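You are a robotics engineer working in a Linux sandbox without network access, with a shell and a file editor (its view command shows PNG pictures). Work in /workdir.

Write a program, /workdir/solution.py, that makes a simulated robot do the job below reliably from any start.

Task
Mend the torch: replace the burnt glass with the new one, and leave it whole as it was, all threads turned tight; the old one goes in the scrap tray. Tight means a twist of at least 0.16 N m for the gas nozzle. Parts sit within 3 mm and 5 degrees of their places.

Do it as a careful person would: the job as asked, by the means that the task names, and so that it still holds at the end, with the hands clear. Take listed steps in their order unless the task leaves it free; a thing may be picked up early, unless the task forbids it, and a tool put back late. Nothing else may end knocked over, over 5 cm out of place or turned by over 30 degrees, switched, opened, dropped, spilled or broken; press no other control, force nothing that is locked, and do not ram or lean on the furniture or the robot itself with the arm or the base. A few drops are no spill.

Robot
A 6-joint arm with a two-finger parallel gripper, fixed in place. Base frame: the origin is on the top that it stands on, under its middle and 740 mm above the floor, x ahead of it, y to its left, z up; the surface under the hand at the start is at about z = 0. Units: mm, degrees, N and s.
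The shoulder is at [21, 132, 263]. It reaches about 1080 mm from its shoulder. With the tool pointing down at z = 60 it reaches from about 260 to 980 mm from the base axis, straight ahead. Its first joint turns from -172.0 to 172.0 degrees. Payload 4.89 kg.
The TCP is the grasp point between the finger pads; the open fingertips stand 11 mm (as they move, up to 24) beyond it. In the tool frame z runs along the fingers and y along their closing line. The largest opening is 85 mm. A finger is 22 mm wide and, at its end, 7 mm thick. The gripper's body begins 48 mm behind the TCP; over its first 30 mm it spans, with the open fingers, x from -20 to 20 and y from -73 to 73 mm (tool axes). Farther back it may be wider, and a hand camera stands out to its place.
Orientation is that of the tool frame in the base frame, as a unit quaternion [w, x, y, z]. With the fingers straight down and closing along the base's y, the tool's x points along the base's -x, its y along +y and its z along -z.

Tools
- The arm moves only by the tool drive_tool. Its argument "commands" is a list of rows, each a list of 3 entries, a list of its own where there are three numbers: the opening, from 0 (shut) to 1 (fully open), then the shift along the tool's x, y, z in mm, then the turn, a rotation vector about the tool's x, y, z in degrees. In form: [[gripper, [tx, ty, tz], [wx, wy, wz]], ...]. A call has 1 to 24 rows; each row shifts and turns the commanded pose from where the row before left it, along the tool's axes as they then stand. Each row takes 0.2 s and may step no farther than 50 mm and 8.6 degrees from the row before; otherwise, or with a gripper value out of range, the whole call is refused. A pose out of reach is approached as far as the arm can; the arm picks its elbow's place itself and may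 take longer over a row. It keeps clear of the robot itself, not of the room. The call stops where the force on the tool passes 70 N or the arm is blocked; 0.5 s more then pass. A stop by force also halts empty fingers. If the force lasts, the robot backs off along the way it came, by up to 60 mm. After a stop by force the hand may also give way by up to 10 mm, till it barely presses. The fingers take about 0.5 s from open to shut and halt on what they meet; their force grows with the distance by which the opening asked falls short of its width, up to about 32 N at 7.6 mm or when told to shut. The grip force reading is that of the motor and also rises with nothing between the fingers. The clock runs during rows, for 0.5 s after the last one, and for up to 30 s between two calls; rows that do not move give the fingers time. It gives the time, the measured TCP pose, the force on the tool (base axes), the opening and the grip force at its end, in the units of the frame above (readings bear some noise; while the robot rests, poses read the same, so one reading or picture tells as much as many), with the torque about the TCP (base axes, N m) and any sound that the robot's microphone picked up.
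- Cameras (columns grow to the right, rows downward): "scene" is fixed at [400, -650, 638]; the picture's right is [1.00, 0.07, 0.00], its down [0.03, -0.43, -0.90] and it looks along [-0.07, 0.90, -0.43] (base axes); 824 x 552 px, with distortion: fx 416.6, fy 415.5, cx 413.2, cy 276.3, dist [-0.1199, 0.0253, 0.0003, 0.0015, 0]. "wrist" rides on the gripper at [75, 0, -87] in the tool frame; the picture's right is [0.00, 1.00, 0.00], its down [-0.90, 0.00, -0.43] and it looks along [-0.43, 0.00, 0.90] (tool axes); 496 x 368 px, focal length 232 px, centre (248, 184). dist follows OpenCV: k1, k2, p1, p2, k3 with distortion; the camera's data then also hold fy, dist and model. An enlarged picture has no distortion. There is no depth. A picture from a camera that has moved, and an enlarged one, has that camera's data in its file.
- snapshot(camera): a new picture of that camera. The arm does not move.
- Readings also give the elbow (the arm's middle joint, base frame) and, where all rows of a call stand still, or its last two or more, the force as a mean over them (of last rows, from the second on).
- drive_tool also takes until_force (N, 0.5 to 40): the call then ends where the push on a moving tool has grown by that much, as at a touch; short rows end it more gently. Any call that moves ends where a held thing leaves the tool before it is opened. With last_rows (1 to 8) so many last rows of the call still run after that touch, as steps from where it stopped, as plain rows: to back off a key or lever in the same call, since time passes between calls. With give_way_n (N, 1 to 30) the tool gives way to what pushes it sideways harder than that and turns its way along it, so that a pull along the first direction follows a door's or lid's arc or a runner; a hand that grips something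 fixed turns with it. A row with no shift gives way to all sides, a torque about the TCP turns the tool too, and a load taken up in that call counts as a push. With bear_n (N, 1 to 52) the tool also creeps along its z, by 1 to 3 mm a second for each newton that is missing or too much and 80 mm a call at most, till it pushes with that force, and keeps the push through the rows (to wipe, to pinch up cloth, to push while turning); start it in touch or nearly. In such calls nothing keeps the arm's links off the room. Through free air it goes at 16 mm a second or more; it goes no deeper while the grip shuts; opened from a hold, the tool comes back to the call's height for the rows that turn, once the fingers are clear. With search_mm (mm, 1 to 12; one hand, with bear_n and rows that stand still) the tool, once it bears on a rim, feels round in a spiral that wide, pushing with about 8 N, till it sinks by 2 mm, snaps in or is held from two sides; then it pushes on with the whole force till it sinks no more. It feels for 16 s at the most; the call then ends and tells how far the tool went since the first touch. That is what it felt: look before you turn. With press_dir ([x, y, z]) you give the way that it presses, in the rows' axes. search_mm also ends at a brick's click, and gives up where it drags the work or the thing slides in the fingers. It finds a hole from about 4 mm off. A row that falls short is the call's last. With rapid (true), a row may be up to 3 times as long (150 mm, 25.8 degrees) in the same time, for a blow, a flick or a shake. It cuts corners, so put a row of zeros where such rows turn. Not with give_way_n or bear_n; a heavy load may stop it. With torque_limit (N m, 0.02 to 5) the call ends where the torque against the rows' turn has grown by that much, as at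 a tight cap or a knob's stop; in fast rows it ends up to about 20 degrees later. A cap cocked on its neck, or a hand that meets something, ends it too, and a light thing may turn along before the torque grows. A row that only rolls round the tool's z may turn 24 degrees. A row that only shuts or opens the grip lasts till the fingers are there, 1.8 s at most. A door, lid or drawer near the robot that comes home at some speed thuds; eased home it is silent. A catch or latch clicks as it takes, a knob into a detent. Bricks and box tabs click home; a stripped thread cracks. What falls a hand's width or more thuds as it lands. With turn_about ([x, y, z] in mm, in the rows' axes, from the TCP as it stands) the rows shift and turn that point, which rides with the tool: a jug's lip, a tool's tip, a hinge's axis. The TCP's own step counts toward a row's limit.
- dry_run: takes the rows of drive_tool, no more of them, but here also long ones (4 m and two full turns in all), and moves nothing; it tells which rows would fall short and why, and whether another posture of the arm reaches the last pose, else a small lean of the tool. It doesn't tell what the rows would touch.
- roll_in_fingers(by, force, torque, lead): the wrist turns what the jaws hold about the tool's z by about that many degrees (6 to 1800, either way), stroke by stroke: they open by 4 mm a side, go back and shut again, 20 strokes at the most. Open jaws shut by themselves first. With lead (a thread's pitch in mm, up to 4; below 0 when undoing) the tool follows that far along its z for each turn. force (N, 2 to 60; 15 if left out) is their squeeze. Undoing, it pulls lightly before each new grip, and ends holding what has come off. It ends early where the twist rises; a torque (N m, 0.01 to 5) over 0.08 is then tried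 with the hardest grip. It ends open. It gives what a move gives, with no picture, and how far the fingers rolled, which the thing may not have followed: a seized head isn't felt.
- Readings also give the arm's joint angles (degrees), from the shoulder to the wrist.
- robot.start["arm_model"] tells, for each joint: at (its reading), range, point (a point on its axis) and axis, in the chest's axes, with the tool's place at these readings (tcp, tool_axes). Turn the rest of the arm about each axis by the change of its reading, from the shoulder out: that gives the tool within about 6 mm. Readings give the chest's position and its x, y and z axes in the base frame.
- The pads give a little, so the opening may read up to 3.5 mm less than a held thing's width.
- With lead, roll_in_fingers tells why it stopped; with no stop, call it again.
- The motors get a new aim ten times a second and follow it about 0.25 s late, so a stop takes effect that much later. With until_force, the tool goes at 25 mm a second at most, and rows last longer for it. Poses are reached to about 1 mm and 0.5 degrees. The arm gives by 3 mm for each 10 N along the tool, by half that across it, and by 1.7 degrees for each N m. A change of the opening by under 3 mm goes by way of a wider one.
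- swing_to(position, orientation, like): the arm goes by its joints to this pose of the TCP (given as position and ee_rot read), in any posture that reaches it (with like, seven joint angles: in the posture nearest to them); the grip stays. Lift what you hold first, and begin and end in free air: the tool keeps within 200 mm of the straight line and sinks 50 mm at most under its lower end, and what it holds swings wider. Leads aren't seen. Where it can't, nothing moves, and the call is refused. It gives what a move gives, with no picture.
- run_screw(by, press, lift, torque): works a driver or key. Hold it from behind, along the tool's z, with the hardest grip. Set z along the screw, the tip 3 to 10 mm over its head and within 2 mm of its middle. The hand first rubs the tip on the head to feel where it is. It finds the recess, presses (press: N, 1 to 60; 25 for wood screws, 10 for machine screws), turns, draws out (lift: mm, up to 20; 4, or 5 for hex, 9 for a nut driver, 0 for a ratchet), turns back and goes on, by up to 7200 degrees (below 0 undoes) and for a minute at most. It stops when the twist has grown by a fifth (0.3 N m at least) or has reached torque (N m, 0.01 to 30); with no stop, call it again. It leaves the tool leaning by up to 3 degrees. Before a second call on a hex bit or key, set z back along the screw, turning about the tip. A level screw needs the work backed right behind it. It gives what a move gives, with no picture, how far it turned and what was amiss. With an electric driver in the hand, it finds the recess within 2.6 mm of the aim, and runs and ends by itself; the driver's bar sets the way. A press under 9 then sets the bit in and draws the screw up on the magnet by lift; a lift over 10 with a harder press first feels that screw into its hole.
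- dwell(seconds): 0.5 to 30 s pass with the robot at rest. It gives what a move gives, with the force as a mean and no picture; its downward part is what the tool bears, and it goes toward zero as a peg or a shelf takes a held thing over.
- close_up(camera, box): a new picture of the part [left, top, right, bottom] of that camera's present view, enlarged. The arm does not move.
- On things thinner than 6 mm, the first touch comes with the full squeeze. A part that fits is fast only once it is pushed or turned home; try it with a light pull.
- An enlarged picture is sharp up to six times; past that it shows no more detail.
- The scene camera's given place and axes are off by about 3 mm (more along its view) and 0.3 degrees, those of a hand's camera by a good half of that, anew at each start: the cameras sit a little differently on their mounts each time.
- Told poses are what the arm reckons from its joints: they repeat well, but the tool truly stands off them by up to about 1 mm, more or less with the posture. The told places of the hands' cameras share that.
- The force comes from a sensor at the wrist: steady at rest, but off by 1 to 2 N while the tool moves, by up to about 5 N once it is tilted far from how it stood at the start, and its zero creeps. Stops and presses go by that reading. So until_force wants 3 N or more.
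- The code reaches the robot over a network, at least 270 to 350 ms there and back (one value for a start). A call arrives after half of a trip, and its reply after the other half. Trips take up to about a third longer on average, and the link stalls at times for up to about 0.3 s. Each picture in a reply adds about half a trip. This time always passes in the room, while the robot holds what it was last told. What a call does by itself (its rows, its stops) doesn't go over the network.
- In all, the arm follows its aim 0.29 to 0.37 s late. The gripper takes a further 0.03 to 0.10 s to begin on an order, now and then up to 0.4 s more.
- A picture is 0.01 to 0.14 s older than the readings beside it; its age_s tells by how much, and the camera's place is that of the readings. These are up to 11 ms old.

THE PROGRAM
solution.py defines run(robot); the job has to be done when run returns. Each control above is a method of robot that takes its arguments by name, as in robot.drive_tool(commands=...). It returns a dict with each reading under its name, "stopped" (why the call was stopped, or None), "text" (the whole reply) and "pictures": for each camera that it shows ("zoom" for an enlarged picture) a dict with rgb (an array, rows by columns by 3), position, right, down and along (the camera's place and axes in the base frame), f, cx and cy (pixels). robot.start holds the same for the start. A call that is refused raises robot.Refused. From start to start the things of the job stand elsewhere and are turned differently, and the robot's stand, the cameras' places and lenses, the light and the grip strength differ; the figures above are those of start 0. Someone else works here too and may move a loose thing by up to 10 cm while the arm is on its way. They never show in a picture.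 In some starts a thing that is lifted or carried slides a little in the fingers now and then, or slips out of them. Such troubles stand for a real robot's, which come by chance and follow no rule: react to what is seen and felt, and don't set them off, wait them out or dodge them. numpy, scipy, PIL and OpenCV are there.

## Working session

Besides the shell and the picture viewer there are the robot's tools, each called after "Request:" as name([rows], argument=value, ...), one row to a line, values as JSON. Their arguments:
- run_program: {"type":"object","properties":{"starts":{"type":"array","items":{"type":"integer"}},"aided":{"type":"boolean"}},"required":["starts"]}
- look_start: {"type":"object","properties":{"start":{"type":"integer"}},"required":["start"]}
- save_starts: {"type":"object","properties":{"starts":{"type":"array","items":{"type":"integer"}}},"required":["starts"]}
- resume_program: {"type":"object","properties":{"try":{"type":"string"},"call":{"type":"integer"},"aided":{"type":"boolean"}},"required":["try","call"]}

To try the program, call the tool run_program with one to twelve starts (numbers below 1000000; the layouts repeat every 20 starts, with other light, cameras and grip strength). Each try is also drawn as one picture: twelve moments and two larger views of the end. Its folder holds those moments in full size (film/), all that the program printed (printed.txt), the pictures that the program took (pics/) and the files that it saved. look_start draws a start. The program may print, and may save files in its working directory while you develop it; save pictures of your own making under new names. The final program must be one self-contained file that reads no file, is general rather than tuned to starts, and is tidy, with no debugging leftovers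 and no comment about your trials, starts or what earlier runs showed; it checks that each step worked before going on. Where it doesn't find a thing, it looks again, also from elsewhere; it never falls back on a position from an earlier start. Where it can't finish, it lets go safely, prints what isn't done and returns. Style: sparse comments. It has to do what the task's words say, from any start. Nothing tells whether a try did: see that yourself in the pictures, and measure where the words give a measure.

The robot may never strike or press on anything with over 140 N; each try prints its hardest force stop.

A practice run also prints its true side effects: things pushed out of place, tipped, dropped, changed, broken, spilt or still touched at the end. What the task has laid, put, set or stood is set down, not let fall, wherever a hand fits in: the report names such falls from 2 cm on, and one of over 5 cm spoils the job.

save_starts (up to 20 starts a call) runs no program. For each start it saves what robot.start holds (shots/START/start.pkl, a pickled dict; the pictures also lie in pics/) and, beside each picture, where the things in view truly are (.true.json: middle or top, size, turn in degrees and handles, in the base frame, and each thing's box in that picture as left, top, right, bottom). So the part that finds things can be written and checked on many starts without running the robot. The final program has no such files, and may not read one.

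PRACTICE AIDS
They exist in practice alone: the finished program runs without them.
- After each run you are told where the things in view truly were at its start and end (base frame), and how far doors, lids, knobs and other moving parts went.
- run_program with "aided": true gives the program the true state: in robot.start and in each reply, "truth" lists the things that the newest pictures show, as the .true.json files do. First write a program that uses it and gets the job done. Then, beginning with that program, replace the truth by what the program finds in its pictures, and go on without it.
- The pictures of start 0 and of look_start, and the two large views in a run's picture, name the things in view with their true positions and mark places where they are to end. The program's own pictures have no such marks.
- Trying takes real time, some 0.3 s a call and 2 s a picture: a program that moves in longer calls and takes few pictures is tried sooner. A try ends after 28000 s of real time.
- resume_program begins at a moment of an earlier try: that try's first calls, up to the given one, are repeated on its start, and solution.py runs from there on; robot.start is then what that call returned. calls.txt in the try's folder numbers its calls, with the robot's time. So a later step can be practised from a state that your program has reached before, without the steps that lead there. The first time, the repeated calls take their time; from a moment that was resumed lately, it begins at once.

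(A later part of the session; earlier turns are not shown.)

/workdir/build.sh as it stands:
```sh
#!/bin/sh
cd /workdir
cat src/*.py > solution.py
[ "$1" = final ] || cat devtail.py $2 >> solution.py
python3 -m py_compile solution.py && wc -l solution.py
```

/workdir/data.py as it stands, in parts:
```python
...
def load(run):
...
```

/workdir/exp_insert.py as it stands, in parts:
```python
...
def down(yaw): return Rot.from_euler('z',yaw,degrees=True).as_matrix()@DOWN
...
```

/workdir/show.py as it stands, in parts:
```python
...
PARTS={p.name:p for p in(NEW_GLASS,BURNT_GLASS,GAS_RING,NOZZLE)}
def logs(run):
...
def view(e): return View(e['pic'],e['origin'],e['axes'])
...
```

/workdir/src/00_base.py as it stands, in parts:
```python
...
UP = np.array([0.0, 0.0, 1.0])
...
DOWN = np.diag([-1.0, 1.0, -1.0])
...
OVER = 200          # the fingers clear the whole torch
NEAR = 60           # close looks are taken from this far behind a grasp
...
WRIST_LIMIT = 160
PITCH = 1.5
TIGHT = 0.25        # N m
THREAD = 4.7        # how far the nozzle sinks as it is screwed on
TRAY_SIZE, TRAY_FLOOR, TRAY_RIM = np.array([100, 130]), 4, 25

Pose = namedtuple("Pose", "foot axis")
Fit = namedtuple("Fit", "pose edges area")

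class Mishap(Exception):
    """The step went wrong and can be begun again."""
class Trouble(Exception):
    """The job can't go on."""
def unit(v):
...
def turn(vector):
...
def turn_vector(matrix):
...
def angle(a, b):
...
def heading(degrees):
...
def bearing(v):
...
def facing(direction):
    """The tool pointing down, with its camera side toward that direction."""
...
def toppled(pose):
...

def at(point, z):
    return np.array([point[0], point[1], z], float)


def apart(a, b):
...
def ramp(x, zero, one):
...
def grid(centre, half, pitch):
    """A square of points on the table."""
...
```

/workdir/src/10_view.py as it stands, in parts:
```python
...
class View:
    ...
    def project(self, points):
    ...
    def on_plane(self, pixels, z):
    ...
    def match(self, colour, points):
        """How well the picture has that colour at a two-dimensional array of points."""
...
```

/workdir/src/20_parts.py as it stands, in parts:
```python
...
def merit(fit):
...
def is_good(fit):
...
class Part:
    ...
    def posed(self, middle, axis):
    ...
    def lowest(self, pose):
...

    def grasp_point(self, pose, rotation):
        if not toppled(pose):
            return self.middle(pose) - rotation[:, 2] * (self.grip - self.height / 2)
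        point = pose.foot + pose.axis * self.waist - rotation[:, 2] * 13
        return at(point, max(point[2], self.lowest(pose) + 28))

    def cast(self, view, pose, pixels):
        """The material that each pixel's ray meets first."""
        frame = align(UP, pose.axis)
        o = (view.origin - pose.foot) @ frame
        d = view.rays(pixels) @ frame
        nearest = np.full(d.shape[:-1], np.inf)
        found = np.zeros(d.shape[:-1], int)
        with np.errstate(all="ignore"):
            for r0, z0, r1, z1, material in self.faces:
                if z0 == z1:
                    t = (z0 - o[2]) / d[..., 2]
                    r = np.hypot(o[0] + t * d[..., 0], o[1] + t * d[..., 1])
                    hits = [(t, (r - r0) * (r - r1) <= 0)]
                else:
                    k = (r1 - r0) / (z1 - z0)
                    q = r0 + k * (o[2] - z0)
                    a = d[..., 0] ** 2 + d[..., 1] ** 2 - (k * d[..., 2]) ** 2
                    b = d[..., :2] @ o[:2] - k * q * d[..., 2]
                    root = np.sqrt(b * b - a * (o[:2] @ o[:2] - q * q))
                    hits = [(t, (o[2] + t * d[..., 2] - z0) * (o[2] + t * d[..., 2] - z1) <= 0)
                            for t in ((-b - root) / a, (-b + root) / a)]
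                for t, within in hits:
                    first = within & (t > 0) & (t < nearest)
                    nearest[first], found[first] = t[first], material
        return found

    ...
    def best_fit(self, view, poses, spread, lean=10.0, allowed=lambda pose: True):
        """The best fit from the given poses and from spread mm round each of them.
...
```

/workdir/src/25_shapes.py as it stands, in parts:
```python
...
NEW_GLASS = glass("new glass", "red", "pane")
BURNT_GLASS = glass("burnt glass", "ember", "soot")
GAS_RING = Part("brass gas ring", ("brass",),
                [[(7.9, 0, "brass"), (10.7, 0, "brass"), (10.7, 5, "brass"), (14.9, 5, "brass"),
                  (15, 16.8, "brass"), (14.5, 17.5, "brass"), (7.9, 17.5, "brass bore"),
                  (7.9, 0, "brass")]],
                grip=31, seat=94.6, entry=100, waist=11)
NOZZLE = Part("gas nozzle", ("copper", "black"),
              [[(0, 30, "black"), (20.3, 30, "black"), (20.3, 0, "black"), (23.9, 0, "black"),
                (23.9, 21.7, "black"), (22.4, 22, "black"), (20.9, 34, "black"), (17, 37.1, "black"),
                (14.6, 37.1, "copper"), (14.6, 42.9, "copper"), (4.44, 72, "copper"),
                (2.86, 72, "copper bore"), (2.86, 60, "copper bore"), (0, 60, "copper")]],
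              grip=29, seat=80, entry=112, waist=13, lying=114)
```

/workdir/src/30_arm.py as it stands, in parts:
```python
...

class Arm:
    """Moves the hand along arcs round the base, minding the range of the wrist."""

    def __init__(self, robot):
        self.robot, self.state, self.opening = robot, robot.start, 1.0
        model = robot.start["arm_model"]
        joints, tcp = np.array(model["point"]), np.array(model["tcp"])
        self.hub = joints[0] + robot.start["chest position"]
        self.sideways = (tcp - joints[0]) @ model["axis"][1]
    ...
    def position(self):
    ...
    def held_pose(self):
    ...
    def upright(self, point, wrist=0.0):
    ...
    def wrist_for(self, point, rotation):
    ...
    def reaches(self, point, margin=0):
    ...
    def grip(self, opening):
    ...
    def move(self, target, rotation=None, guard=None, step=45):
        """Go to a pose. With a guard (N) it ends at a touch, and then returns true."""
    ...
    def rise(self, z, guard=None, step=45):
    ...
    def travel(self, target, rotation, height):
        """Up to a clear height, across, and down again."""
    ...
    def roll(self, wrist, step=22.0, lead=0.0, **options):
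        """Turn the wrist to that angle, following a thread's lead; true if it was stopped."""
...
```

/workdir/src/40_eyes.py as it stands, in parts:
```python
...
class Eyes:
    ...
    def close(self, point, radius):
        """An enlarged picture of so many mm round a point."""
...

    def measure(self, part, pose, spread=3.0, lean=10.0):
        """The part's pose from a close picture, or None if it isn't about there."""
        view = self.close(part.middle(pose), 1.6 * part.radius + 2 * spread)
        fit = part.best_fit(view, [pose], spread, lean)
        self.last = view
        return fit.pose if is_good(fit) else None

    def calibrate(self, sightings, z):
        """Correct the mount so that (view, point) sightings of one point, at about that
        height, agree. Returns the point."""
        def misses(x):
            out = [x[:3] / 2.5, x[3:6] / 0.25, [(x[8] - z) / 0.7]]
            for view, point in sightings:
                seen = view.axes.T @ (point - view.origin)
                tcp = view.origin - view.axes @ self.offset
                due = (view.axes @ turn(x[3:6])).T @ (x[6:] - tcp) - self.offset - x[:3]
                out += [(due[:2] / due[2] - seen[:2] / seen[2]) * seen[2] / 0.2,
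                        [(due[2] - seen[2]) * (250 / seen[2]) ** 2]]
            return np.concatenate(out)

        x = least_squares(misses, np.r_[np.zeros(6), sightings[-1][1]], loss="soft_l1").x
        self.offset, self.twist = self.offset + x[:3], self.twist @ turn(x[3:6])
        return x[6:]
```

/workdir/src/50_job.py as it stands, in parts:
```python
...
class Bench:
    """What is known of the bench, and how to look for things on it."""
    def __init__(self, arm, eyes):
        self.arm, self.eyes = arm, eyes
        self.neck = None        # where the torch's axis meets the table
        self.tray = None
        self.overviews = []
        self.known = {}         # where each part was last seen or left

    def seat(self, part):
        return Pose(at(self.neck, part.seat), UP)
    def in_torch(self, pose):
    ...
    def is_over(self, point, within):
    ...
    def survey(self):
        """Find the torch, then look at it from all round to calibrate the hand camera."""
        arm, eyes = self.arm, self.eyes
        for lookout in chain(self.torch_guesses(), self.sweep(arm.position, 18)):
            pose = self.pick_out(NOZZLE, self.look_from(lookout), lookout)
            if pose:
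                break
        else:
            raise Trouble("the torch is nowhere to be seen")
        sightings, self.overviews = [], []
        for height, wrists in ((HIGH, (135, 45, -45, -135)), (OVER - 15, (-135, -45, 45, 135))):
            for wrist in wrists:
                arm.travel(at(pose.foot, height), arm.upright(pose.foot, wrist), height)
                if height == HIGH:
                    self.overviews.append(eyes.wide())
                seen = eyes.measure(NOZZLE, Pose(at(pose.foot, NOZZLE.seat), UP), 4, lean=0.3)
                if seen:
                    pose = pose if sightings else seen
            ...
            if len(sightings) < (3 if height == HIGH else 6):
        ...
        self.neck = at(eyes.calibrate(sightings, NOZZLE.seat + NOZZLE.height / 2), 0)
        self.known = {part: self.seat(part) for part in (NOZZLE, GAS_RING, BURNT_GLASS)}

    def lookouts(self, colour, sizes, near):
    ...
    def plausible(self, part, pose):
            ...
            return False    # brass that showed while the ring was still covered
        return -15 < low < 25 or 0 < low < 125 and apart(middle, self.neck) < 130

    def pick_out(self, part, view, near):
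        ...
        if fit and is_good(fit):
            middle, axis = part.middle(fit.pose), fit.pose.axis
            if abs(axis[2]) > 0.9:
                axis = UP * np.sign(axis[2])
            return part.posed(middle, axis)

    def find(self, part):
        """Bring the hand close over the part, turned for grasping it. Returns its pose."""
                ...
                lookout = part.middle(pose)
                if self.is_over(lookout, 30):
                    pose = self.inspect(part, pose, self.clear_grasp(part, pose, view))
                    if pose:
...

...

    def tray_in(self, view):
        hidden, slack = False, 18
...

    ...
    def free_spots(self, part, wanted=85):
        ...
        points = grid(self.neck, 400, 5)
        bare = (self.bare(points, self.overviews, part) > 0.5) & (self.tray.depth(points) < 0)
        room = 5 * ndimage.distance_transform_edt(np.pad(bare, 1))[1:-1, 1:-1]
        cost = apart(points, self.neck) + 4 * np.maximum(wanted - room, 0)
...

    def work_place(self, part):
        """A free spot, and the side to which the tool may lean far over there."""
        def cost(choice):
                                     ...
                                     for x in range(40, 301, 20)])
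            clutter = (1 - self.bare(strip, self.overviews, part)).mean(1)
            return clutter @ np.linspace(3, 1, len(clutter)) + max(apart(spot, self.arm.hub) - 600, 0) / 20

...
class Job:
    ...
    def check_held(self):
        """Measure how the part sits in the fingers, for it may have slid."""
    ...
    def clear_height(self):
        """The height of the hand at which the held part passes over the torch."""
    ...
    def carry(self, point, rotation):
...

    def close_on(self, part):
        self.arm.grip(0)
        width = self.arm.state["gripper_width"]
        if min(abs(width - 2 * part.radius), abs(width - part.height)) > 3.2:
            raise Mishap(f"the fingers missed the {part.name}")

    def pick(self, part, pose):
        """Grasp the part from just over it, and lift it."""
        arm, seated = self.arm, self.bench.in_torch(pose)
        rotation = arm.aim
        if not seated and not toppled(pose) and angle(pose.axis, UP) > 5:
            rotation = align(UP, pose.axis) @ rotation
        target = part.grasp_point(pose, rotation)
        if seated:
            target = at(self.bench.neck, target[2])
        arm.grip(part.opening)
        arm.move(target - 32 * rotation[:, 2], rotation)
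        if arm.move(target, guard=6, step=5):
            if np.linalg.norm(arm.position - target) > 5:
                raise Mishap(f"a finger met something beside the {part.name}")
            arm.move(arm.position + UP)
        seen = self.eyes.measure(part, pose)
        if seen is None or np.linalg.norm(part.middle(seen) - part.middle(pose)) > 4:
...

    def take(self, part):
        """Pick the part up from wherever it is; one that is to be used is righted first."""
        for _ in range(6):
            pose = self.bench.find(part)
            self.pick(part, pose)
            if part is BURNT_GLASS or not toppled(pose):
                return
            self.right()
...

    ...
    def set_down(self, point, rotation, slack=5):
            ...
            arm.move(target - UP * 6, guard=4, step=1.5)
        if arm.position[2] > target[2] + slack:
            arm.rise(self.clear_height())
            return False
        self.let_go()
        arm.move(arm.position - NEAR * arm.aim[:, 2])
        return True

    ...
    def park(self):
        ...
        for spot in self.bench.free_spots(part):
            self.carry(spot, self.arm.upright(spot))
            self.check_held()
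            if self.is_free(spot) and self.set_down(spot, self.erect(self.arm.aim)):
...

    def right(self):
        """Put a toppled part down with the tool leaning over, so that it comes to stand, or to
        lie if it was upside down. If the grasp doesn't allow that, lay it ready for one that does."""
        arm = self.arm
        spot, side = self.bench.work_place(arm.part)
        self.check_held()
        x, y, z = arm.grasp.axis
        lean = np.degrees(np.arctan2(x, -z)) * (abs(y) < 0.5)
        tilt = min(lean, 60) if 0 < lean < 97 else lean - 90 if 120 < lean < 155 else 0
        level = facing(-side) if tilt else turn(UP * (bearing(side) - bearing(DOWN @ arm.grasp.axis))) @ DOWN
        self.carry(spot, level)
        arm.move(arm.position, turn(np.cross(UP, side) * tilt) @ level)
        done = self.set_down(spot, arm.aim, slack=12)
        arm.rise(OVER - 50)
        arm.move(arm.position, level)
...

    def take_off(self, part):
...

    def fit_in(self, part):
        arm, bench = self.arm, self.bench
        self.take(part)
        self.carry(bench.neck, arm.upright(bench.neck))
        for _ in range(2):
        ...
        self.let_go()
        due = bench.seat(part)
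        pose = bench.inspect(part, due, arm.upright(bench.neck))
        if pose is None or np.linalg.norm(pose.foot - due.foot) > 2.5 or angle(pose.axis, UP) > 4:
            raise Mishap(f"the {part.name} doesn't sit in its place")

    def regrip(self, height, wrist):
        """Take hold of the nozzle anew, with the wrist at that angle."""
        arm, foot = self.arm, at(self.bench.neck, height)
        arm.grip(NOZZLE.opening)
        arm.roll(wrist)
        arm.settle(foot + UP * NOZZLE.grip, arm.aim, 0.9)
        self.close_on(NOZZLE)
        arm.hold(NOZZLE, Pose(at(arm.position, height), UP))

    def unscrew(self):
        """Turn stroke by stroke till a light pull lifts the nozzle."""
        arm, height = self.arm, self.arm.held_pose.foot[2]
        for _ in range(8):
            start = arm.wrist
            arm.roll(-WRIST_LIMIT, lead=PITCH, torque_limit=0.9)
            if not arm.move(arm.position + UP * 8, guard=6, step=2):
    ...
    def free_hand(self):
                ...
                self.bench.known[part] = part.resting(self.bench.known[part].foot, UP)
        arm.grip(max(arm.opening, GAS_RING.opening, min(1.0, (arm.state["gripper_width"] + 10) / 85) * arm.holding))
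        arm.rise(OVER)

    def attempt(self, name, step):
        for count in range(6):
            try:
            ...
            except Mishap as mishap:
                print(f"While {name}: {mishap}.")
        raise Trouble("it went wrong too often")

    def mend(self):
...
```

View /workdir/v/a.png

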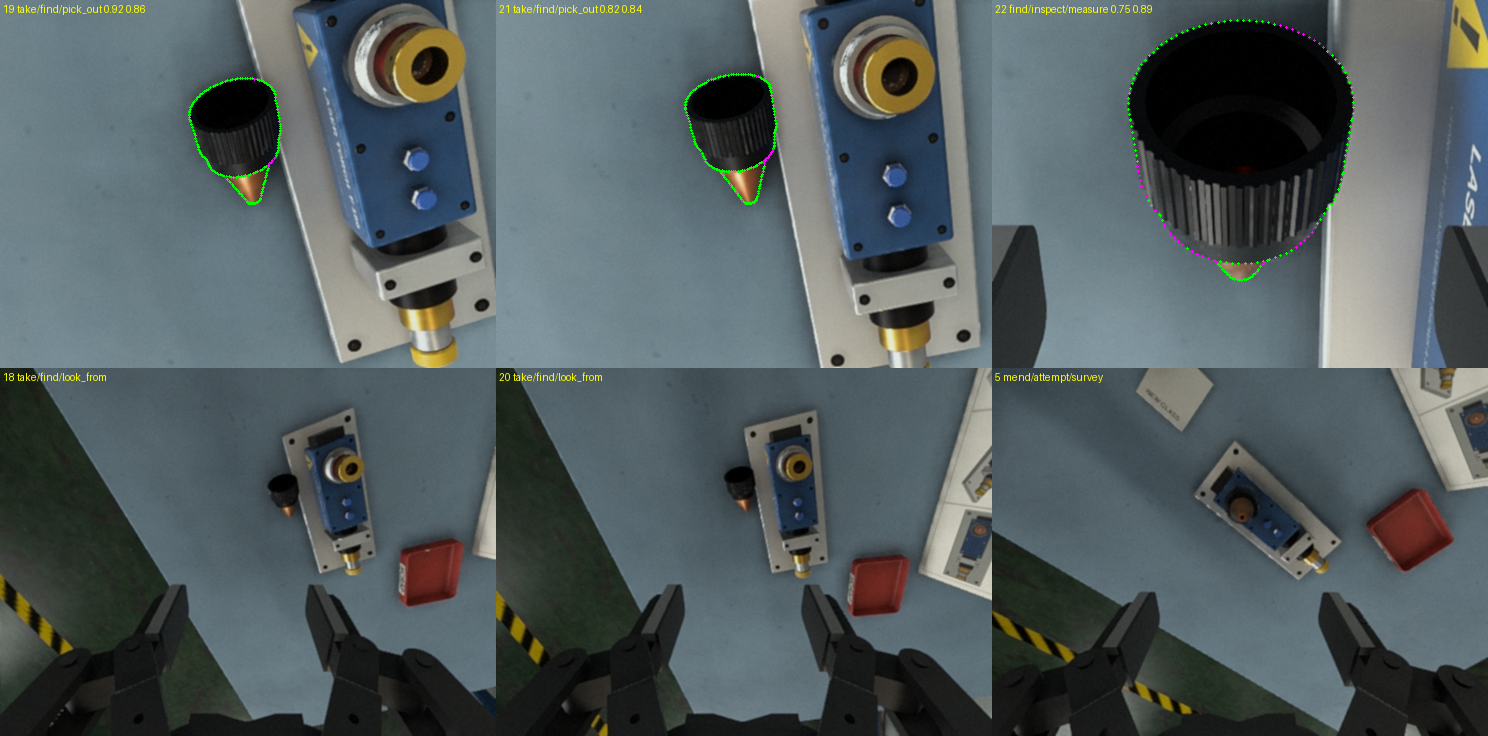

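```bash
cd /workdir && cat > t11.py <<'E'
from show import *
from PIL import Image
def head(L):
    neck=np.array([*L[3]['truth']['gas nozzle']['centre'][:2],0.])
    ks=[i for i,e in enumerate(L[:12]) if e['tag'].endswith('survey')]
    P=grid(neck,130,2)+UP*68
    w=np.min([view(L[k]).match('blue',P) for k in ks],0)
    w2=np.mean([view(L[k]).match('blue',P) for k in ks],0)
    c=[(P*x[...,None]).sum((0,1))/x.sum()-neck for x in (w,w2)]
    return neck,ks,[bearing(x) for x in c],c
for r in ('015_start15','015_start16','015_start19','015_start0'):
    L=logs(r);neck,ks,b,c=head(L);print(r,b,c)
ims=[]
h=heading(b[1]);s=np.cross(UP,h)
for k,z in ((ks[0],10),(ks[0],68),(ks[2],10),(ks[2],68)):
    x,y=np.meshgrid(np.arange(-110,210,.5),np.arange(90,-90,-.5))
    P=neck+x[...,None]*h+y[...,None]*s+UP*z
    v=view(L[k]);im=cv2.remap(L[k]['pic']['rgb'],v.project(P).astype(np.float32),None,cv2.INTER_CUBIC)
    for a in range(-100,201,50): cv2.line(im,((a+110)*2,0),((a+110)*2,360),(0,255,0) if a else (255,0,0),1)
    for a in (-50,0,50): cv2.line(im,(0,(90-a)*2),(640,(90-a)*2),(0,255,0) if a else (255,0,0),1)
    ims.append(im)
Image.fromarray(np.vstack([np.hstack(ims[:2]),np.hstack(ims[2:])])).save('v/a.png')
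im=Image.open('runs/015_start16/film/08_139s.png');print(im.size);im.save('v/b.png')
E
python3 t11.py
```

```text
015_start15 [np.float64(-86.43713187202964), np.float64(-89.28268948466138)] [array([  4.54187901, -72.94544186,  68.00000538]), array([  0.83403379, -66.61566879,  67.99999771])]
015_start16 [np.float64(-0.5798200753266837), np.float64(-22.382409291500203)] [array([71.89417471, -0.72757731, 68.00000447]), array([ 45.88933592, -18.89773926,  68.00000149])]
015_start19 [np.float64(94.12406505754016), np.float64(90.23332595869638)] [array([-5.05984408, 70.17514812, 67.99999833]), array([-0.25804204, 63.3647384 , 68.00000154])]
015_start0 [np.float64(0.27583676845898303), np.float64(-39.982082707598224)] [array([74.220004  ,  0.35731714, 68.0000025 ]), array([ 42.6896332 , -35.79811234,  67.99999906])]
(640, 400)
```

View /workdir/v/a.png

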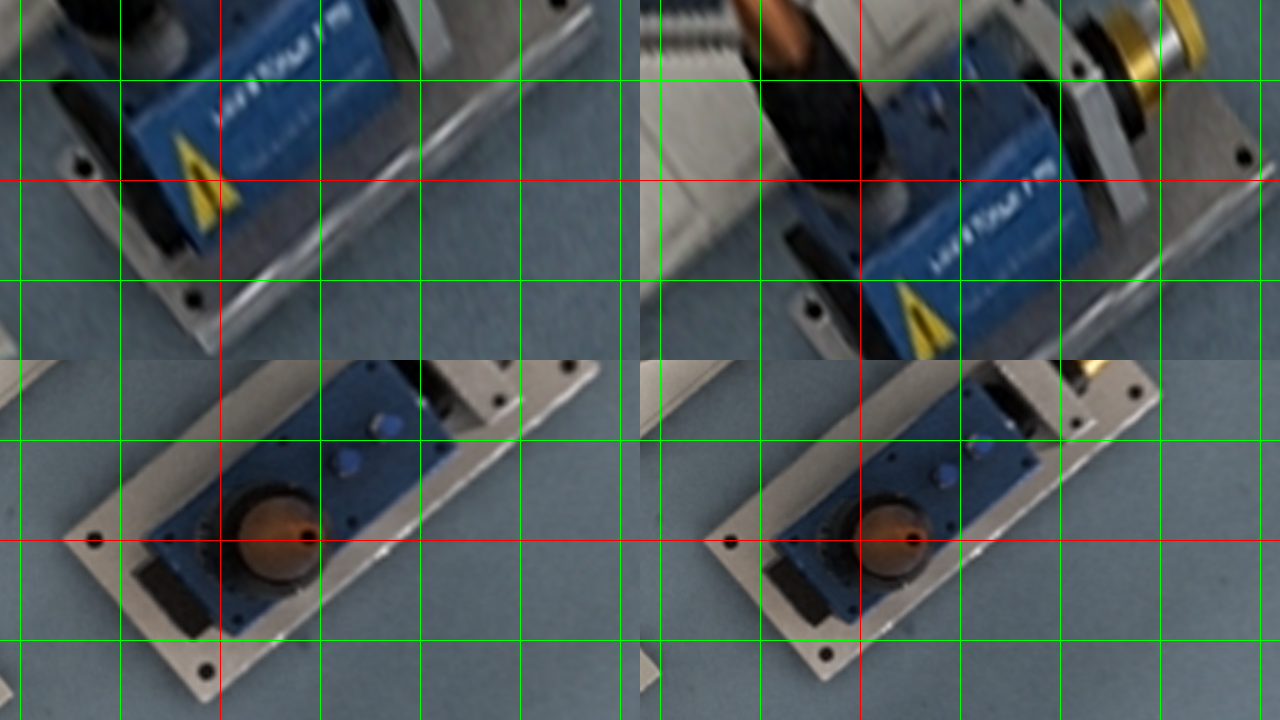

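View /workdir/v/b.png

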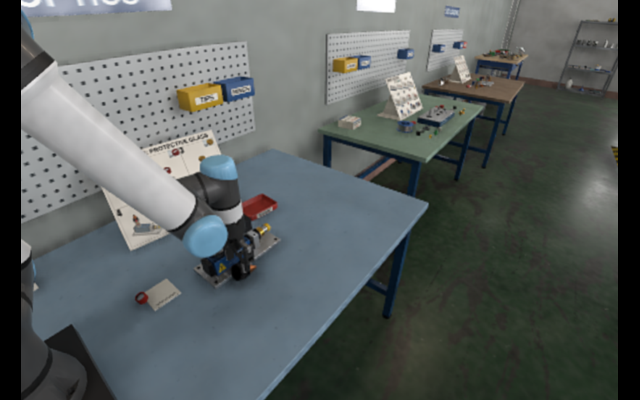

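```bash
cd /workdir && sed -i "s/if e\['tag'\].endswith('survey')\]/if e['tag'].endswith('survey') and e['pic']['rgb'].shape[1]==496]/; s/ks\[2\]/ks[1]/g" t11.py && python3 t11.py
```

```text
015_start15 [np.float64(-85.39340291527368), np.float64(-87.91431514948518)] [array([  5.61195374, -69.64970519,  68.00000216]), array([  2.28212726, -62.66454861,  68.00000399])]
015_start16 [np.float64(2.811644076010444), np.float64(1.1571501870847865)] [array([70.27028819,  3.45110561, 68.00000002]), array([59.99164253,  1.21176081, 68.00000182])]
015_start19 [np.float64(93.17202494769668), np.float64(91.04845851296554)] [array([-3.86008286, 69.65281072, 67.99999758]), array([-1.15895854, 63.32727551, 68.0000051 ])]
015_start0 [np.float64(5.5207465623736685), np.float64(2.45238594416696)] [array([69.03581031,  6.67262269, 68.00000185]), array([63.93814062,  2.73836613, 67.99999525])]
(640, 400)
```

View /workdir/v/a.png

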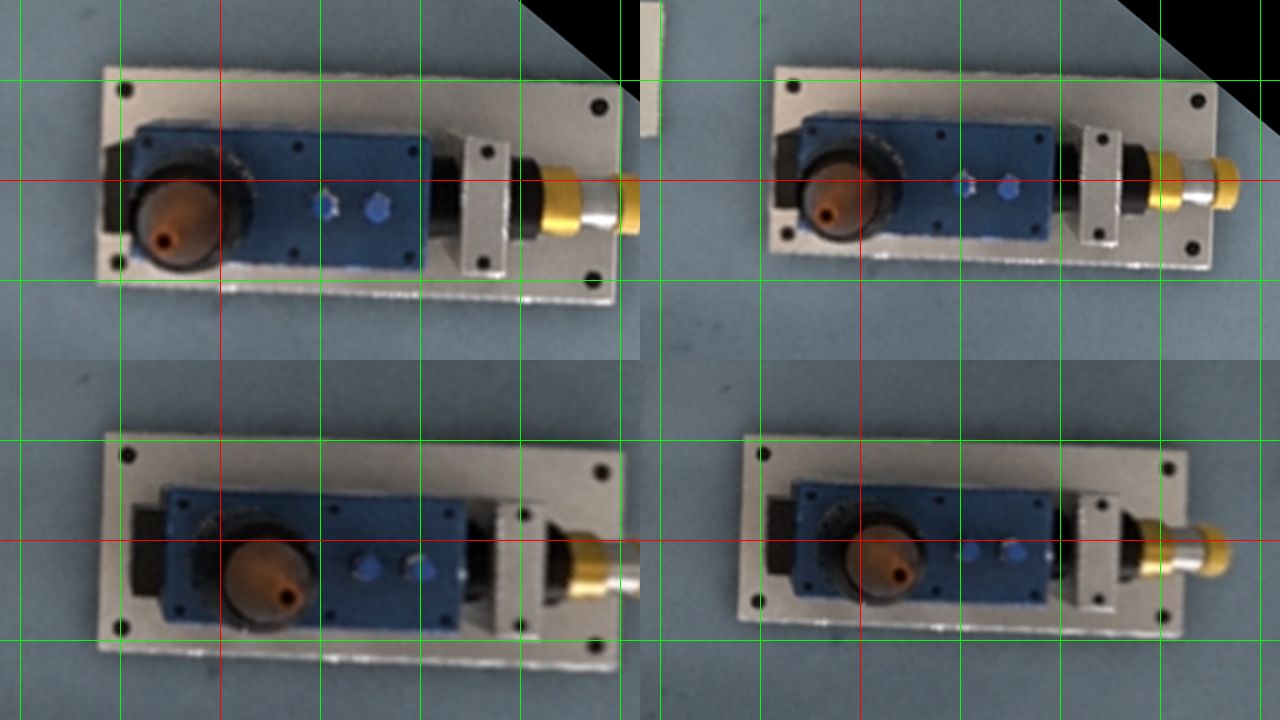

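```bash
cd /workdir && cp -r src src_v1 && python3 - <<'E'
import re
def sub(f, a, b, n=1):
    s=open(f).read(); assert s.count(a)>=1,(f,a); open(f,'w').write(s.replace(a,b,n))
def between(f, a, b, new):
    s=open(f).read(); i=s.index(a); j=s.index(b,i); open(f,'w').write(s[:i]+new+s[j:])
B,P,A,Y,J=['src/%s.py'%n for n in ('00_base','20_parts','30_arm','40_eyes','50_job')]
sub(B,'TIGHT = 0.25        # N m','TIGHT = 0.3         # N m')
sub(B,'''
Pose = namedtuple''','''
# The torch as blocks, measured from its neck: first and last x, half width, top.
TORCH = ((-60, 200, 55, 10), (-46, 130, 30, 70), (45, 85, 9, 80), (130, 215, 21, 62))
NECK_RADIUS, NECK_TOP = 24, 88

Pose = namedtuple''')
between(P,'    def grasp_point','    def cast','''    def grasp_point(self, pose, rotation):
        waist = pose.foot + pose.axis * self.waist
        if not toppled(pose):
            return waist - rotation[:, 2] * (self.grip - self.waist)
        point = waist - rotation[:, 2] * 13
        return at(point, max(point[2], self.lowest(pose) + 28))

    def grasps(self, pose):
        """The rotations of the hand in which the fingers close squarely on the part."""
        level = unit(np.cross(UP, pose.axis + [1e-6, 0, 0]))
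        lines = [turn(pose.axis * a) @ level for a in range(0, 360, 12)]
        if self.height < self.radius * 2:
            lines += [pose.axis, -pose.axis]
        for y in lines:
            z = unit(y * y[2] - UP)
            rotation = np.c_[np.cross(y, z), y, z]
            for slant in (0, -18, 18, -35, 35, -pitch(rotation.T @ pose.axis)):
                slanted = rotation @ turn([0, slant, 0])
                if abs(y[2]) < 0.62 and angle(slanted[:, 2], -UP) < 46:
                    yield slanted

''')
sub(B,'def at(point, z):','''def pitch(axis):
    """How far an axis in the tool's frame leans from upright toward the camera."""
    return np.degrees(np.arctan2(axis[0], -axis[2]))


def at(point, z):''')
sub(A,'class Arm:','''def hand_shape(part):
    """Points on the outside of the hand, in the tool's axes, as it takes that part."""
    opening = 85 * part.opening
    points = [(x, side * (width / 2 + y), np.interp(width, (30, 49, 64, 85), (23.5, 21, 17, 11)))
              for width in (opening, 2 * part.radius) for x in (-11, 0, 11) for side in (-1, 1) for y in (0, 8)]
    for back in (0, 15, 30, 48):
        half_x, half_y = np.interp(back, (10, 48), (11, 20)), np.interp(back, (10, 48), (opening / 2 + 9, 73))
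        points += [(x, y, -back) for x in (-half_x, 0, half_x)
                   for y in np.linspace(-half_y, half_y, 9 if back == 48 else 2)]
    points += [45 * heading(a) - UP * back for a in range(0, 360, 45) for back in (90, 170, 250)]
    points += [(x, y, -72) for x in (55, 70, 85, 100) for y in (-40, -20, 0, 20, 40)]
    return np.array(points)


def righting(axis):
    """For a part with this axis in the tool's frame, how far the tool is to lean as it puts it
    down: so that it comes to stand, or at least to lie if it was upside down."""
    lean = pitch(axis) * (abs(axis[1]) < 0.5)
    return np.clip(lean, -35, 60) if -45 < lean < 97 else lean - 90 if 120 < lean < 155 else 0


class Arm:''')
between(Y,'    def measure','    def calibrate','''    def measure(self, part, pose, spread=3.0, lean=10.0, either_way=False):
        """The part's pose from a close picture, or None if it isn't about there."""
        self.last = view = self.close(part.middle(pose), 1.6 * part.radius + 2 * spread)
        fit = part.best_fit(view, [pose], spread, lean)
        if either_way:
            flipped = part.best_fit(view, [part.posed(part.middle(pose), -pose.axis)], spread, lean)
            fit = flipped if merit(flipped) > merit(fit) + 0.03 else fit
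        return fit.pose if is_good(fit) else None

''')
sub(J,'''        self.tray = None
''','''        self.lengthwise = None
        self.tray = None
''')
sub(J,'''last seen or left
''','''last seen or left
        self.mishaps = []       # poses of the hand at which something went wrong
''')
sub(J,'''        self.known = {part: self.seat(part) for part in (NOZZLE, GAS_RING, BURNT_GLASS)}
''','''        self.lengthwise = max(map(heading, range(360)), key=self.torch_match)
        self.known = {part: self.seat(part) for part in (NOZZLE, GAS_RING, BURNT_GLASS)}

    def torch_match(self, direction):
        """How well the overviews bear out a torch that points that way."""
        def share(colour, xs, y, z):
            points = self.neck + np.array([[direction * x + np.cross(UP, direction) * side * y + UP * z
                                            for x in xs] for side in (-1, 1)])
            return np.mean([view.match(colour, points) for view in self.overviews])

        edge = range(60, 200, 10)
        return share("blue", range(40, 90, 10), 20, 68) + share("table", edge, 60, 10) - share("table", edge, 50, 10)

    def heights(self, points, margin, part):
        """The height of the torch, the tray and all parts but this one near each point."""
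        x = (points - self.neck) @ self.lengthwise
        y = np.abs((points - self.neck) @ np.cross(UP, self.lengthwise))
        tops = [top * (x > first - margin) * (x < last + margin) * (y < half + margin)
                for first, last, half, top in TORCH]
        tops.append(NECK_TOP * (apart(points, self.neck) < NECK_RADIUS + margin))
        depth = self.tray.depth(points)
        tops += [TRAY_FLOOR * (depth > 0), TRAY_RIM * (np.abs(depth - 2) < 3 + margin)]
        for other, pose in self.known.items():
            if other is not part:
                middle = other.middle(pose)
                tops.append((middle[2] + other.height / 2) * (apart(points, middle) < other.radius + margin))
        return np.max(tops, 0)
''')
sub(J,"        return -15 < low < 25 or 0 < low < 125 and apart(middle, self.neck) < 130\n",
"        return -15 < low < 22 + self.heights(middle, part.radius, part)\n")
sub(J,'''            middle, axis = part.middle(fit.pose), fit.pose.axis
            if abs(axis[2]) > 0.9:
                axis = UP * np.sign(axis[2])
            return part.posed(middle, axis)
''','''            middle, axis = part.middle(fit.pose), fit.pose.axis
            if abs(axis[2]) > 0.9:      # which way up can only be told from close by
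                axis, middle = UP, view.on_plane(view.project(middle), max(middle[2], part.height / 2))
            return part.posed(middle, axis)
''')
between(J,'''                if self.is_over(lookout, 30):
                    pose = self.inspect''','    def tray_in','''                pose = self.is_over(lookout, 30) and self.close_in(part, pose, view)
                if pose:
                    return pose
        raise Trouble(f"the {part.name} is nowhere to be seen")

    def close_in(self, part, pose, view):
        """Look at the part from behind the best grasp, till the pose and the grasp agree."""
        for _ in range(3):
            rough, pose = pose, self.inspect(part, pose, self.best_grasp(part, pose, view))
            if pose is None or angle(pose.axis, rough.axis) < 5:
                break
        return pose

    def inspect(self, part, pose, rotation):
        self.arm.travel(part.grasp_point(pose, rotation) - NEAR * rotation[:, 2], rotation, OVER)
        either_way = part is not NOZZLE and (toppled(pose) or apart(pose.foot, self.neck) > 6)
        pose = self.eyes.measure(part, pose, 4, either_way=either_way)
        if pose:
            self.known[part] = pose
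        return pose

    def bare(self, points, part):
        """How surely each point of the table is free of anything but that part."""
        seen = np.max([view.match("table", points) for view in self.overviews], 0)
        return seen * (self.heights(points, 8, part) == 0)

    def risk(self, part, pose, rotation, views):
        """How much speaks against having the hand round the part in this rotation."""
        arm, target, back = self.arm, part.grasp_point(pose, rotation), -rotation[:, 2]
        points = target + hand_shape(part) @ rotation.T
        way = np.array([points + back * distance for distance in (0, NEAR / 2, NEAR)])
        tight, loose = ((self.heights(way, margin, part) - way[..., 2]).max() for margin in (1, 7))
        risk = np.interp(tight, (-1, 1, 60), (0, 12, 30)) + 1.5 * ramp(loose, -1, 3)
        ground = points[None] * [1, 1, 0]
        accounted = (self.heights(ground, 12, part) > 0) | (apart(ground, part.middle(pose)) < part.radius + 12)
        risk += 0.15 * np.sum(~accounted * (1 - np.max([view.match("table", ground) for view in views], 0)))
        risk += 100 * (abs(arm.wrist_for(target, rotation)) > 168)
        risk += 20 * (back[2] < 0.98) * (not arm.reaches(target + back * (arm.tool + NEAR), 30))
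        return risk + 4 * sum(apart(point, target) < 70 and np.linalg.norm(turn_vector(aim.T @ rotation)) < 20
                              for point, aim in self.mishaps)

    def best_grasp(self, part, pose, view):
        """The rotation of the hand that keeps clear and leaves the least righting to do."""
        def cost(rotation):
            axis = rotation.T @ pose.axis
            left = angle(turn([0, righting(axis), 0]) @ axis, -UP)
            work = (part is not BURNT_GLASS) * (3 * ramp(angle(axis, -UP), 0, 14) + left / 25)
            effort = angle(rotation[:, 2], -UP) / 50 + abs(self.arm.wrist_for(pose.foot, rotation)) / 150
            return work + effort + self.risk(part, pose, rotation, [view] + self.overviews)

        return self.arm.upright(self.neck) if self.in_torch(pose) else min(part.grasps(pose), key=cost)

    def best_release(self, part, spot):
        """The rotation of the hand for standing the part on that spot."""
        def cost(wrist):
            risk = self.risk(part, Pose(spot, UP), self.arm.upright(spot, wrist), self.overviews)
            return risk + abs(wrist - self.arm.wrist) / 100

        return self.arm.upright(spot, min(range(-150, 151, 15), key=cost))

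''')
sub(J,"        bare = (self.bare(points, self.overviews, part) > 0.5) & (self.tray.depth(points) < 0)\n","        bare = self.bare(points, part) > 0.5\n")
sub(J,"self.bare(strip, self.overviews, part)","self.bare(strip, part)")
between(J,'    def close_on','        seen = self.eyes.measure(part, pose)','''    def close_on(self, part):
        self.arm.grip(0)
        width = self.arm.state["gripper_width"]
        if min(abs(width - 2 * part.radius), abs(width - part.height)) > 3.2:
            self.arm.grip(part.opening)
            raise Mishap(f"the fingers missed the {part.name}")

    def pick(self, part, pose):
        """Grasp the part from just behind it, and lift it."""
        arm, seated = self.arm, self.bench.in_torch(pose)
        target = part.grasp_point(pose, arm.aim)
        if seated:
            target = at(self.bench.neck, target[2])
        arm.grip(part.opening)
        arm.move(target - 45 * arm.aim[:, 2])
        if arm.move(target, guard=6, step=5):
            if np.linalg.norm(arm.position - target) > 5:
                raise Mishap(f"a finger met something beside the {part.name}")
            arm.move(arm.position + UP)
''')
sub(J,'''            pose = self.bench.find(part)
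            self.pick(part, pose)
            if part is BURNT_GLASS or not toppled(pose):
''','''            self.pick(part, self.bench.find(part))
            if part is BURNT_GLASS or angle(self.arm.grasp.axis, -UP) < 14:
''')
sub(J,'''        if arm.position[2] > target[2] + slack:
            arm.rise(self.clear_height())
            return False
''','''        if arm.position[2] > target[2] + slack:
            self.check_held()
            if part.lowest(arm.held_pose) > point[2] + slack:
                arm.rise(self.clear_height())
                return False
''')
sub(J,"            self.carry(spot, self.arm.upright(spot))\n","            self.carry(spot, self.bench.best_release(part, spot))\n")
between(J,'    def right(self)','        done = self.set_down','''    def right(self):
        """Put a part that is held askew down with the tool leaning over. If the grasp doesn't
        allow that, lay it ready for one that does."""
        arm = self.arm
        spot, side = self.bench.work_place(arm.part)
        self.check_held()
        tilt = righting(arm.grasp.axis)
        if tilt:
            level = facing(-side * tilt)
        else:
            level = turn(UP * (bearing(side) - bearing(DOWN @ arm.grasp.axis))) @ DOWN
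        self.carry(spot, level)
        arm.move(arm.position, turn(np.cross(UP, side) * abs(tilt)) @ level)
''')
between(J,'    def fit_in','        self.carry(bench.neck','''    def sits(self, part):
        due = self.bench.seat(part)
        pose = self.bench.inspect(part, due, self.arm.upright(self.bench.neck))
        return bool(pose) and np.linalg.norm(pose.foot - due.foot) < 2.5 and angle(pose.axis, UP) < 4

    def fit_in(self, part):
        arm, bench = self.arm, self.bench
        under = {GAS_RING: NEW_GLASS, NOZZLE: GAS_RING}.get(part)
        if under and not self.sits(under):      # covered, or knocked out by a fall
            self.take_off(part)
            if not self.sits(under):
                self.fit_in(under)
        self.take(part)
''')
between(J,'        due = bench.seat(part)\n        pose = bench.inspect(part, due, arm.upright(bench.neck))\n        if pose is None','            raise Mishap(f"the {part.name} doesn\'t sit','        if not self.sits(part):\n')
sub(J,'''        arm.grip(NOZZLE.opening)
        arm.roll(wrist)
''','''        arm.grip(NOZZLE.opening)
        if angle(arm.rotation[:, 2], -UP) > 2 or apart(arm.position, foot) > 3:
            arm.move(foot + UP * NOZZLE.grip, arm.upright(foot, arm.wrist))
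        arm.roll(wrist)
''')
sub(J,'''        arm, height = self.arm, self.arm.held_pose.foot[2]
        for _ in range(9):
''','''        arm, height = self.arm, self.arm.held_pose.foot[2]
        self.regrip(height, -WRIST_LIMIT)
        for _ in range(9):
''')
sub(J,'''        arm.grip(max(arm.opening, GAS_RING.opening, min(1.0, (arm.state["gripper_width"] + 10) / 85) * arm.holding))
''','')
sub(J,'for count in range(6):','for count in range(8):')
sub(J,'''                print(f"While {name}: {mishap}.")
''','''                print(f"While {name}: {mishap}.")
                self.bench.mishaps.append((self.arm.position, self.arm.aim))
''')
E
./build.sh dev; cat > t12.py <<'E'
from show import *
import time
np.set_printoptions(precision=2,suppress=True,linewidth=200)
class R: pass
def bench(run,st,neck):
    L=logs(run);r=R();r.start=pickle.load(open(f'shots/{st}/start.pkl','rb'))
    arm=Arm(r);b=Bench(arm,None)
    b.overviews=[view(e) for e in L[:12] if e['tag'].endswith('survey') and e['pic']['rgb'].shape[1]==496]
    b.neck=np.array([*L[3]['truth']['gas nozzle']['centre'][:2],0.]);t=time.time()
    b.lengthwise=max(map(heading,range(360)),key=b.torch_match);print(run,'heading',bearing(b.lengthwise),time.time()-t)
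    b.known={p:b.seat(p) for p in(GAS_RING,BURNT_GLASS)}
    b.tray=next(t for t in (b.tray_in(view(e)) for e in L if 'find_tray' in e['tag']) if t)
    return L,b
for st in (0,15,19,16): L,b=bench(f'015_start{st}',st,None)
pose=Pose(*L[22]['fits'][-1][1]);print(pose)
t=time.time();R_=b.best_grasp(NOZZLE,pose,view(L[20]));print(time.time()-t,R_,angle(R_[:,2],-UP),pitch(R_.T@pose.axis),b.risk(NOZZLE,pose,R_,b.overviews))
for R_ in NOZZLE.grasps(pose):
    r=b.risk(NOZZLE,pose,R_,b.overviews)
    if r<20: print('z',R_[:,2],'pitch %.0f'%pitch(R_.T@pose.axis),'risk %.1f'%r, righting(R_.T@pose.axis))
# either way
for run in ('015_start15','015_start0','015_start19'):
  for k,e in enumerate(logs(run)):
    if e['fits'] and 'inspect' in e['tag'] and e['fits'][-1][0]!='gas nozzle':
        p=PARTS[e['fits'][-1][0]];pose=Pose(*e['fits'][-1][1]);v=view(e)
        if e['fits'][-1][2]<.3: continue
        f=[p.best_fit(v,[p.posed(p.middle(pose),a)],4) for a in (UP,-UP)]
        print(run,k,p.name,'z %.0f'%p.middle(pose)[2],'up %.2f down %.2f'%tuple(map(merit,f)))
E
python3 t12.py
```

```text
1318 solution.py
015_start0 heading 0.0 0.6143968105316162
015_start15 heading -90.00000000000001 0.5945556163787842
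015_start19 heading 90.0 0.596876859664917
015_start16 heading 0.0 0.5961477756500244
Pose(foot=array([521.96,  28.36,  32.96]), axis=array([ 0.91, -0.02, -0.41]))
0.07587480545043945 [[ 0.85 -0.19 -0.5 ]
 [ 0.04 -0.91  0.41]
 [-0.53 -0.37 -0.76]] 40.46587464457466 81.30447802581233 0.0
z [-0.31  0.01 -0.95] pitch -96 risk 19.4 0
z [-0.57  0.01 -0.82] pitch -79 risk 18.1 0
z [ 0.02  0.19 -0.98] pitch -115 risk 16.5 0
z [ 0.33  0.14 -0.93] pitch -133 risk 17.4 0
z [-0.29  0.21 -0.93] pitch -97 risk 1.5 0
z [-0.55  0.22 -0.8 ] pitch -80 risk 14.9 0
z [ 0.08  0.36 -0.93] pitch -116 risk 1.5 0
z [ 0.37  0.28 -0.88] pitch -134 risk 1.5 0
z [-0.23  0.41 -0.88] pitch -98 risk 0.0 0
z [-0.5   0.41 -0.76] pitch -81 risk 0.0 0
z [ 0.17  0.51 -0.84] pitch -119 risk 0.0 0
z [ 0.45  0.39 -0.8 ] pitch -137 risk 5.9 0
z [-0.14  0.58 -0.8 ] pitch -101 risk 5.9 0
z [-0.55  0.22 -0.8 ] pitch 80 risk 14.9 60.0
z [-0.5   0.41 -0.76] pitch 81 risk 0.0 60.0
z [ 0.45  0.39 -0.8 ] pitch 137 risk 5.9 47.170138570195064
015_start15 29 brass gas ring z 103 up 0.92 down 0.73
015_start15 35 brass gas ring z 9 up 0.83 down 0.67
015_start15 39 burnt glass z 91 up 0.70 down 0.60
015_start15 53 new glass z 9 up 0.76 down 0.73
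015_start15 63 new glass z 9 up 0.94 down 0.74
015_start15 69 new glass z 9 up 0.88 down 0.69
015_start15 74 new glass z 92 up 0.74 down 0.67
015_start15 77 brass gas ring z 9 up 0.83 down 0.37
015_start15 80 brass gas ring z 9 up 0.83 down 0.38
015_start15 83 brass gas ring z 9 up 0.83 down 0.37
015_start15 104 brass gas ring z 9 up 0.83 down 0.40
015_start15 107 brass gas ring z 9 up 0.82 down 0.38
015_start15 112 brass gas ring z 9 up 0.82 down 0.63
015_start15 116 brass gas ring z 104 up 0.96 down 0.73
015_start0 21 brass gas ring z 104 up 0.94 down 0.67
015_start0 25 burnt glass z 91 up 0.73 down 0.60
015_start0 32 new glass z 10 up 0.89 down 0.70
015_start0 36 new glass z 91 up 0.83 down 0.65
015_start0 39 brass gas ring z 9 up 0.81 down 0.62
015_start0 43 brass gas ring z 103 up 0.93 down 0.71
015_start19 21 brass gas ring z 103 up 0.88 down 0.70
015_start19 25 burnt glass z 91 up 0.68 down 0.55
015_start19 32 new glass z 9 up 0.92 down 0.72
015_start19 36 new glass z 92 up 0.84 down 0.65
015_start19 39 brass gas ring z 8 up 0.78 down 0.61
015_start19 43 brass gas ring z 103 up 0.89 down 0.70
```

```bash
cd /workdir && python3 - <<'E'
exec(open('/dev/stdin').read()) if 0 else None
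open('ed.py','w').write('''def sub(f, a, b, n=1):
    s=open(f).read(); assert s.count(a)>=1,(f,a); open(f,'w').write(s.replace(a,b,n))
def between(f, a, b, new):
    s=open(f).read(); i=s.index(a); j=s.index(b,i); open(f,'w').write(s[:i]+new+s[j:])
B,V,P,S,A,Y,J=['src/%s.py'%n for n in ('00_base','10_view','20_parts','25_shapes','30_arm','40_eyes','50_job')]
''')
from ed import *
between(J,'        for _ in range(3):\n            rough, pose','        if pose:\n            self.known','''        for either_way in (part is not NOZZLE, False, False):
            rough, pose = pose, self.inspect(part, pose, self.best_grasp(part, pose, view), either_way)
            if pose is None or angle(pose.axis, rough.axis) < 5:
                break
        return pose

    def inspect(self, part, pose, rotation, either_way=False):
        self.arm.travel(part.grasp_point(pose, rotation) - NEAR * rotation[:, 2], rotation, OVER)
        pose = self.eyes.measure(part, pose, 4, either_way=either_way)
''')
E
./build.sh dev
```

```text
1317 solution.py
```

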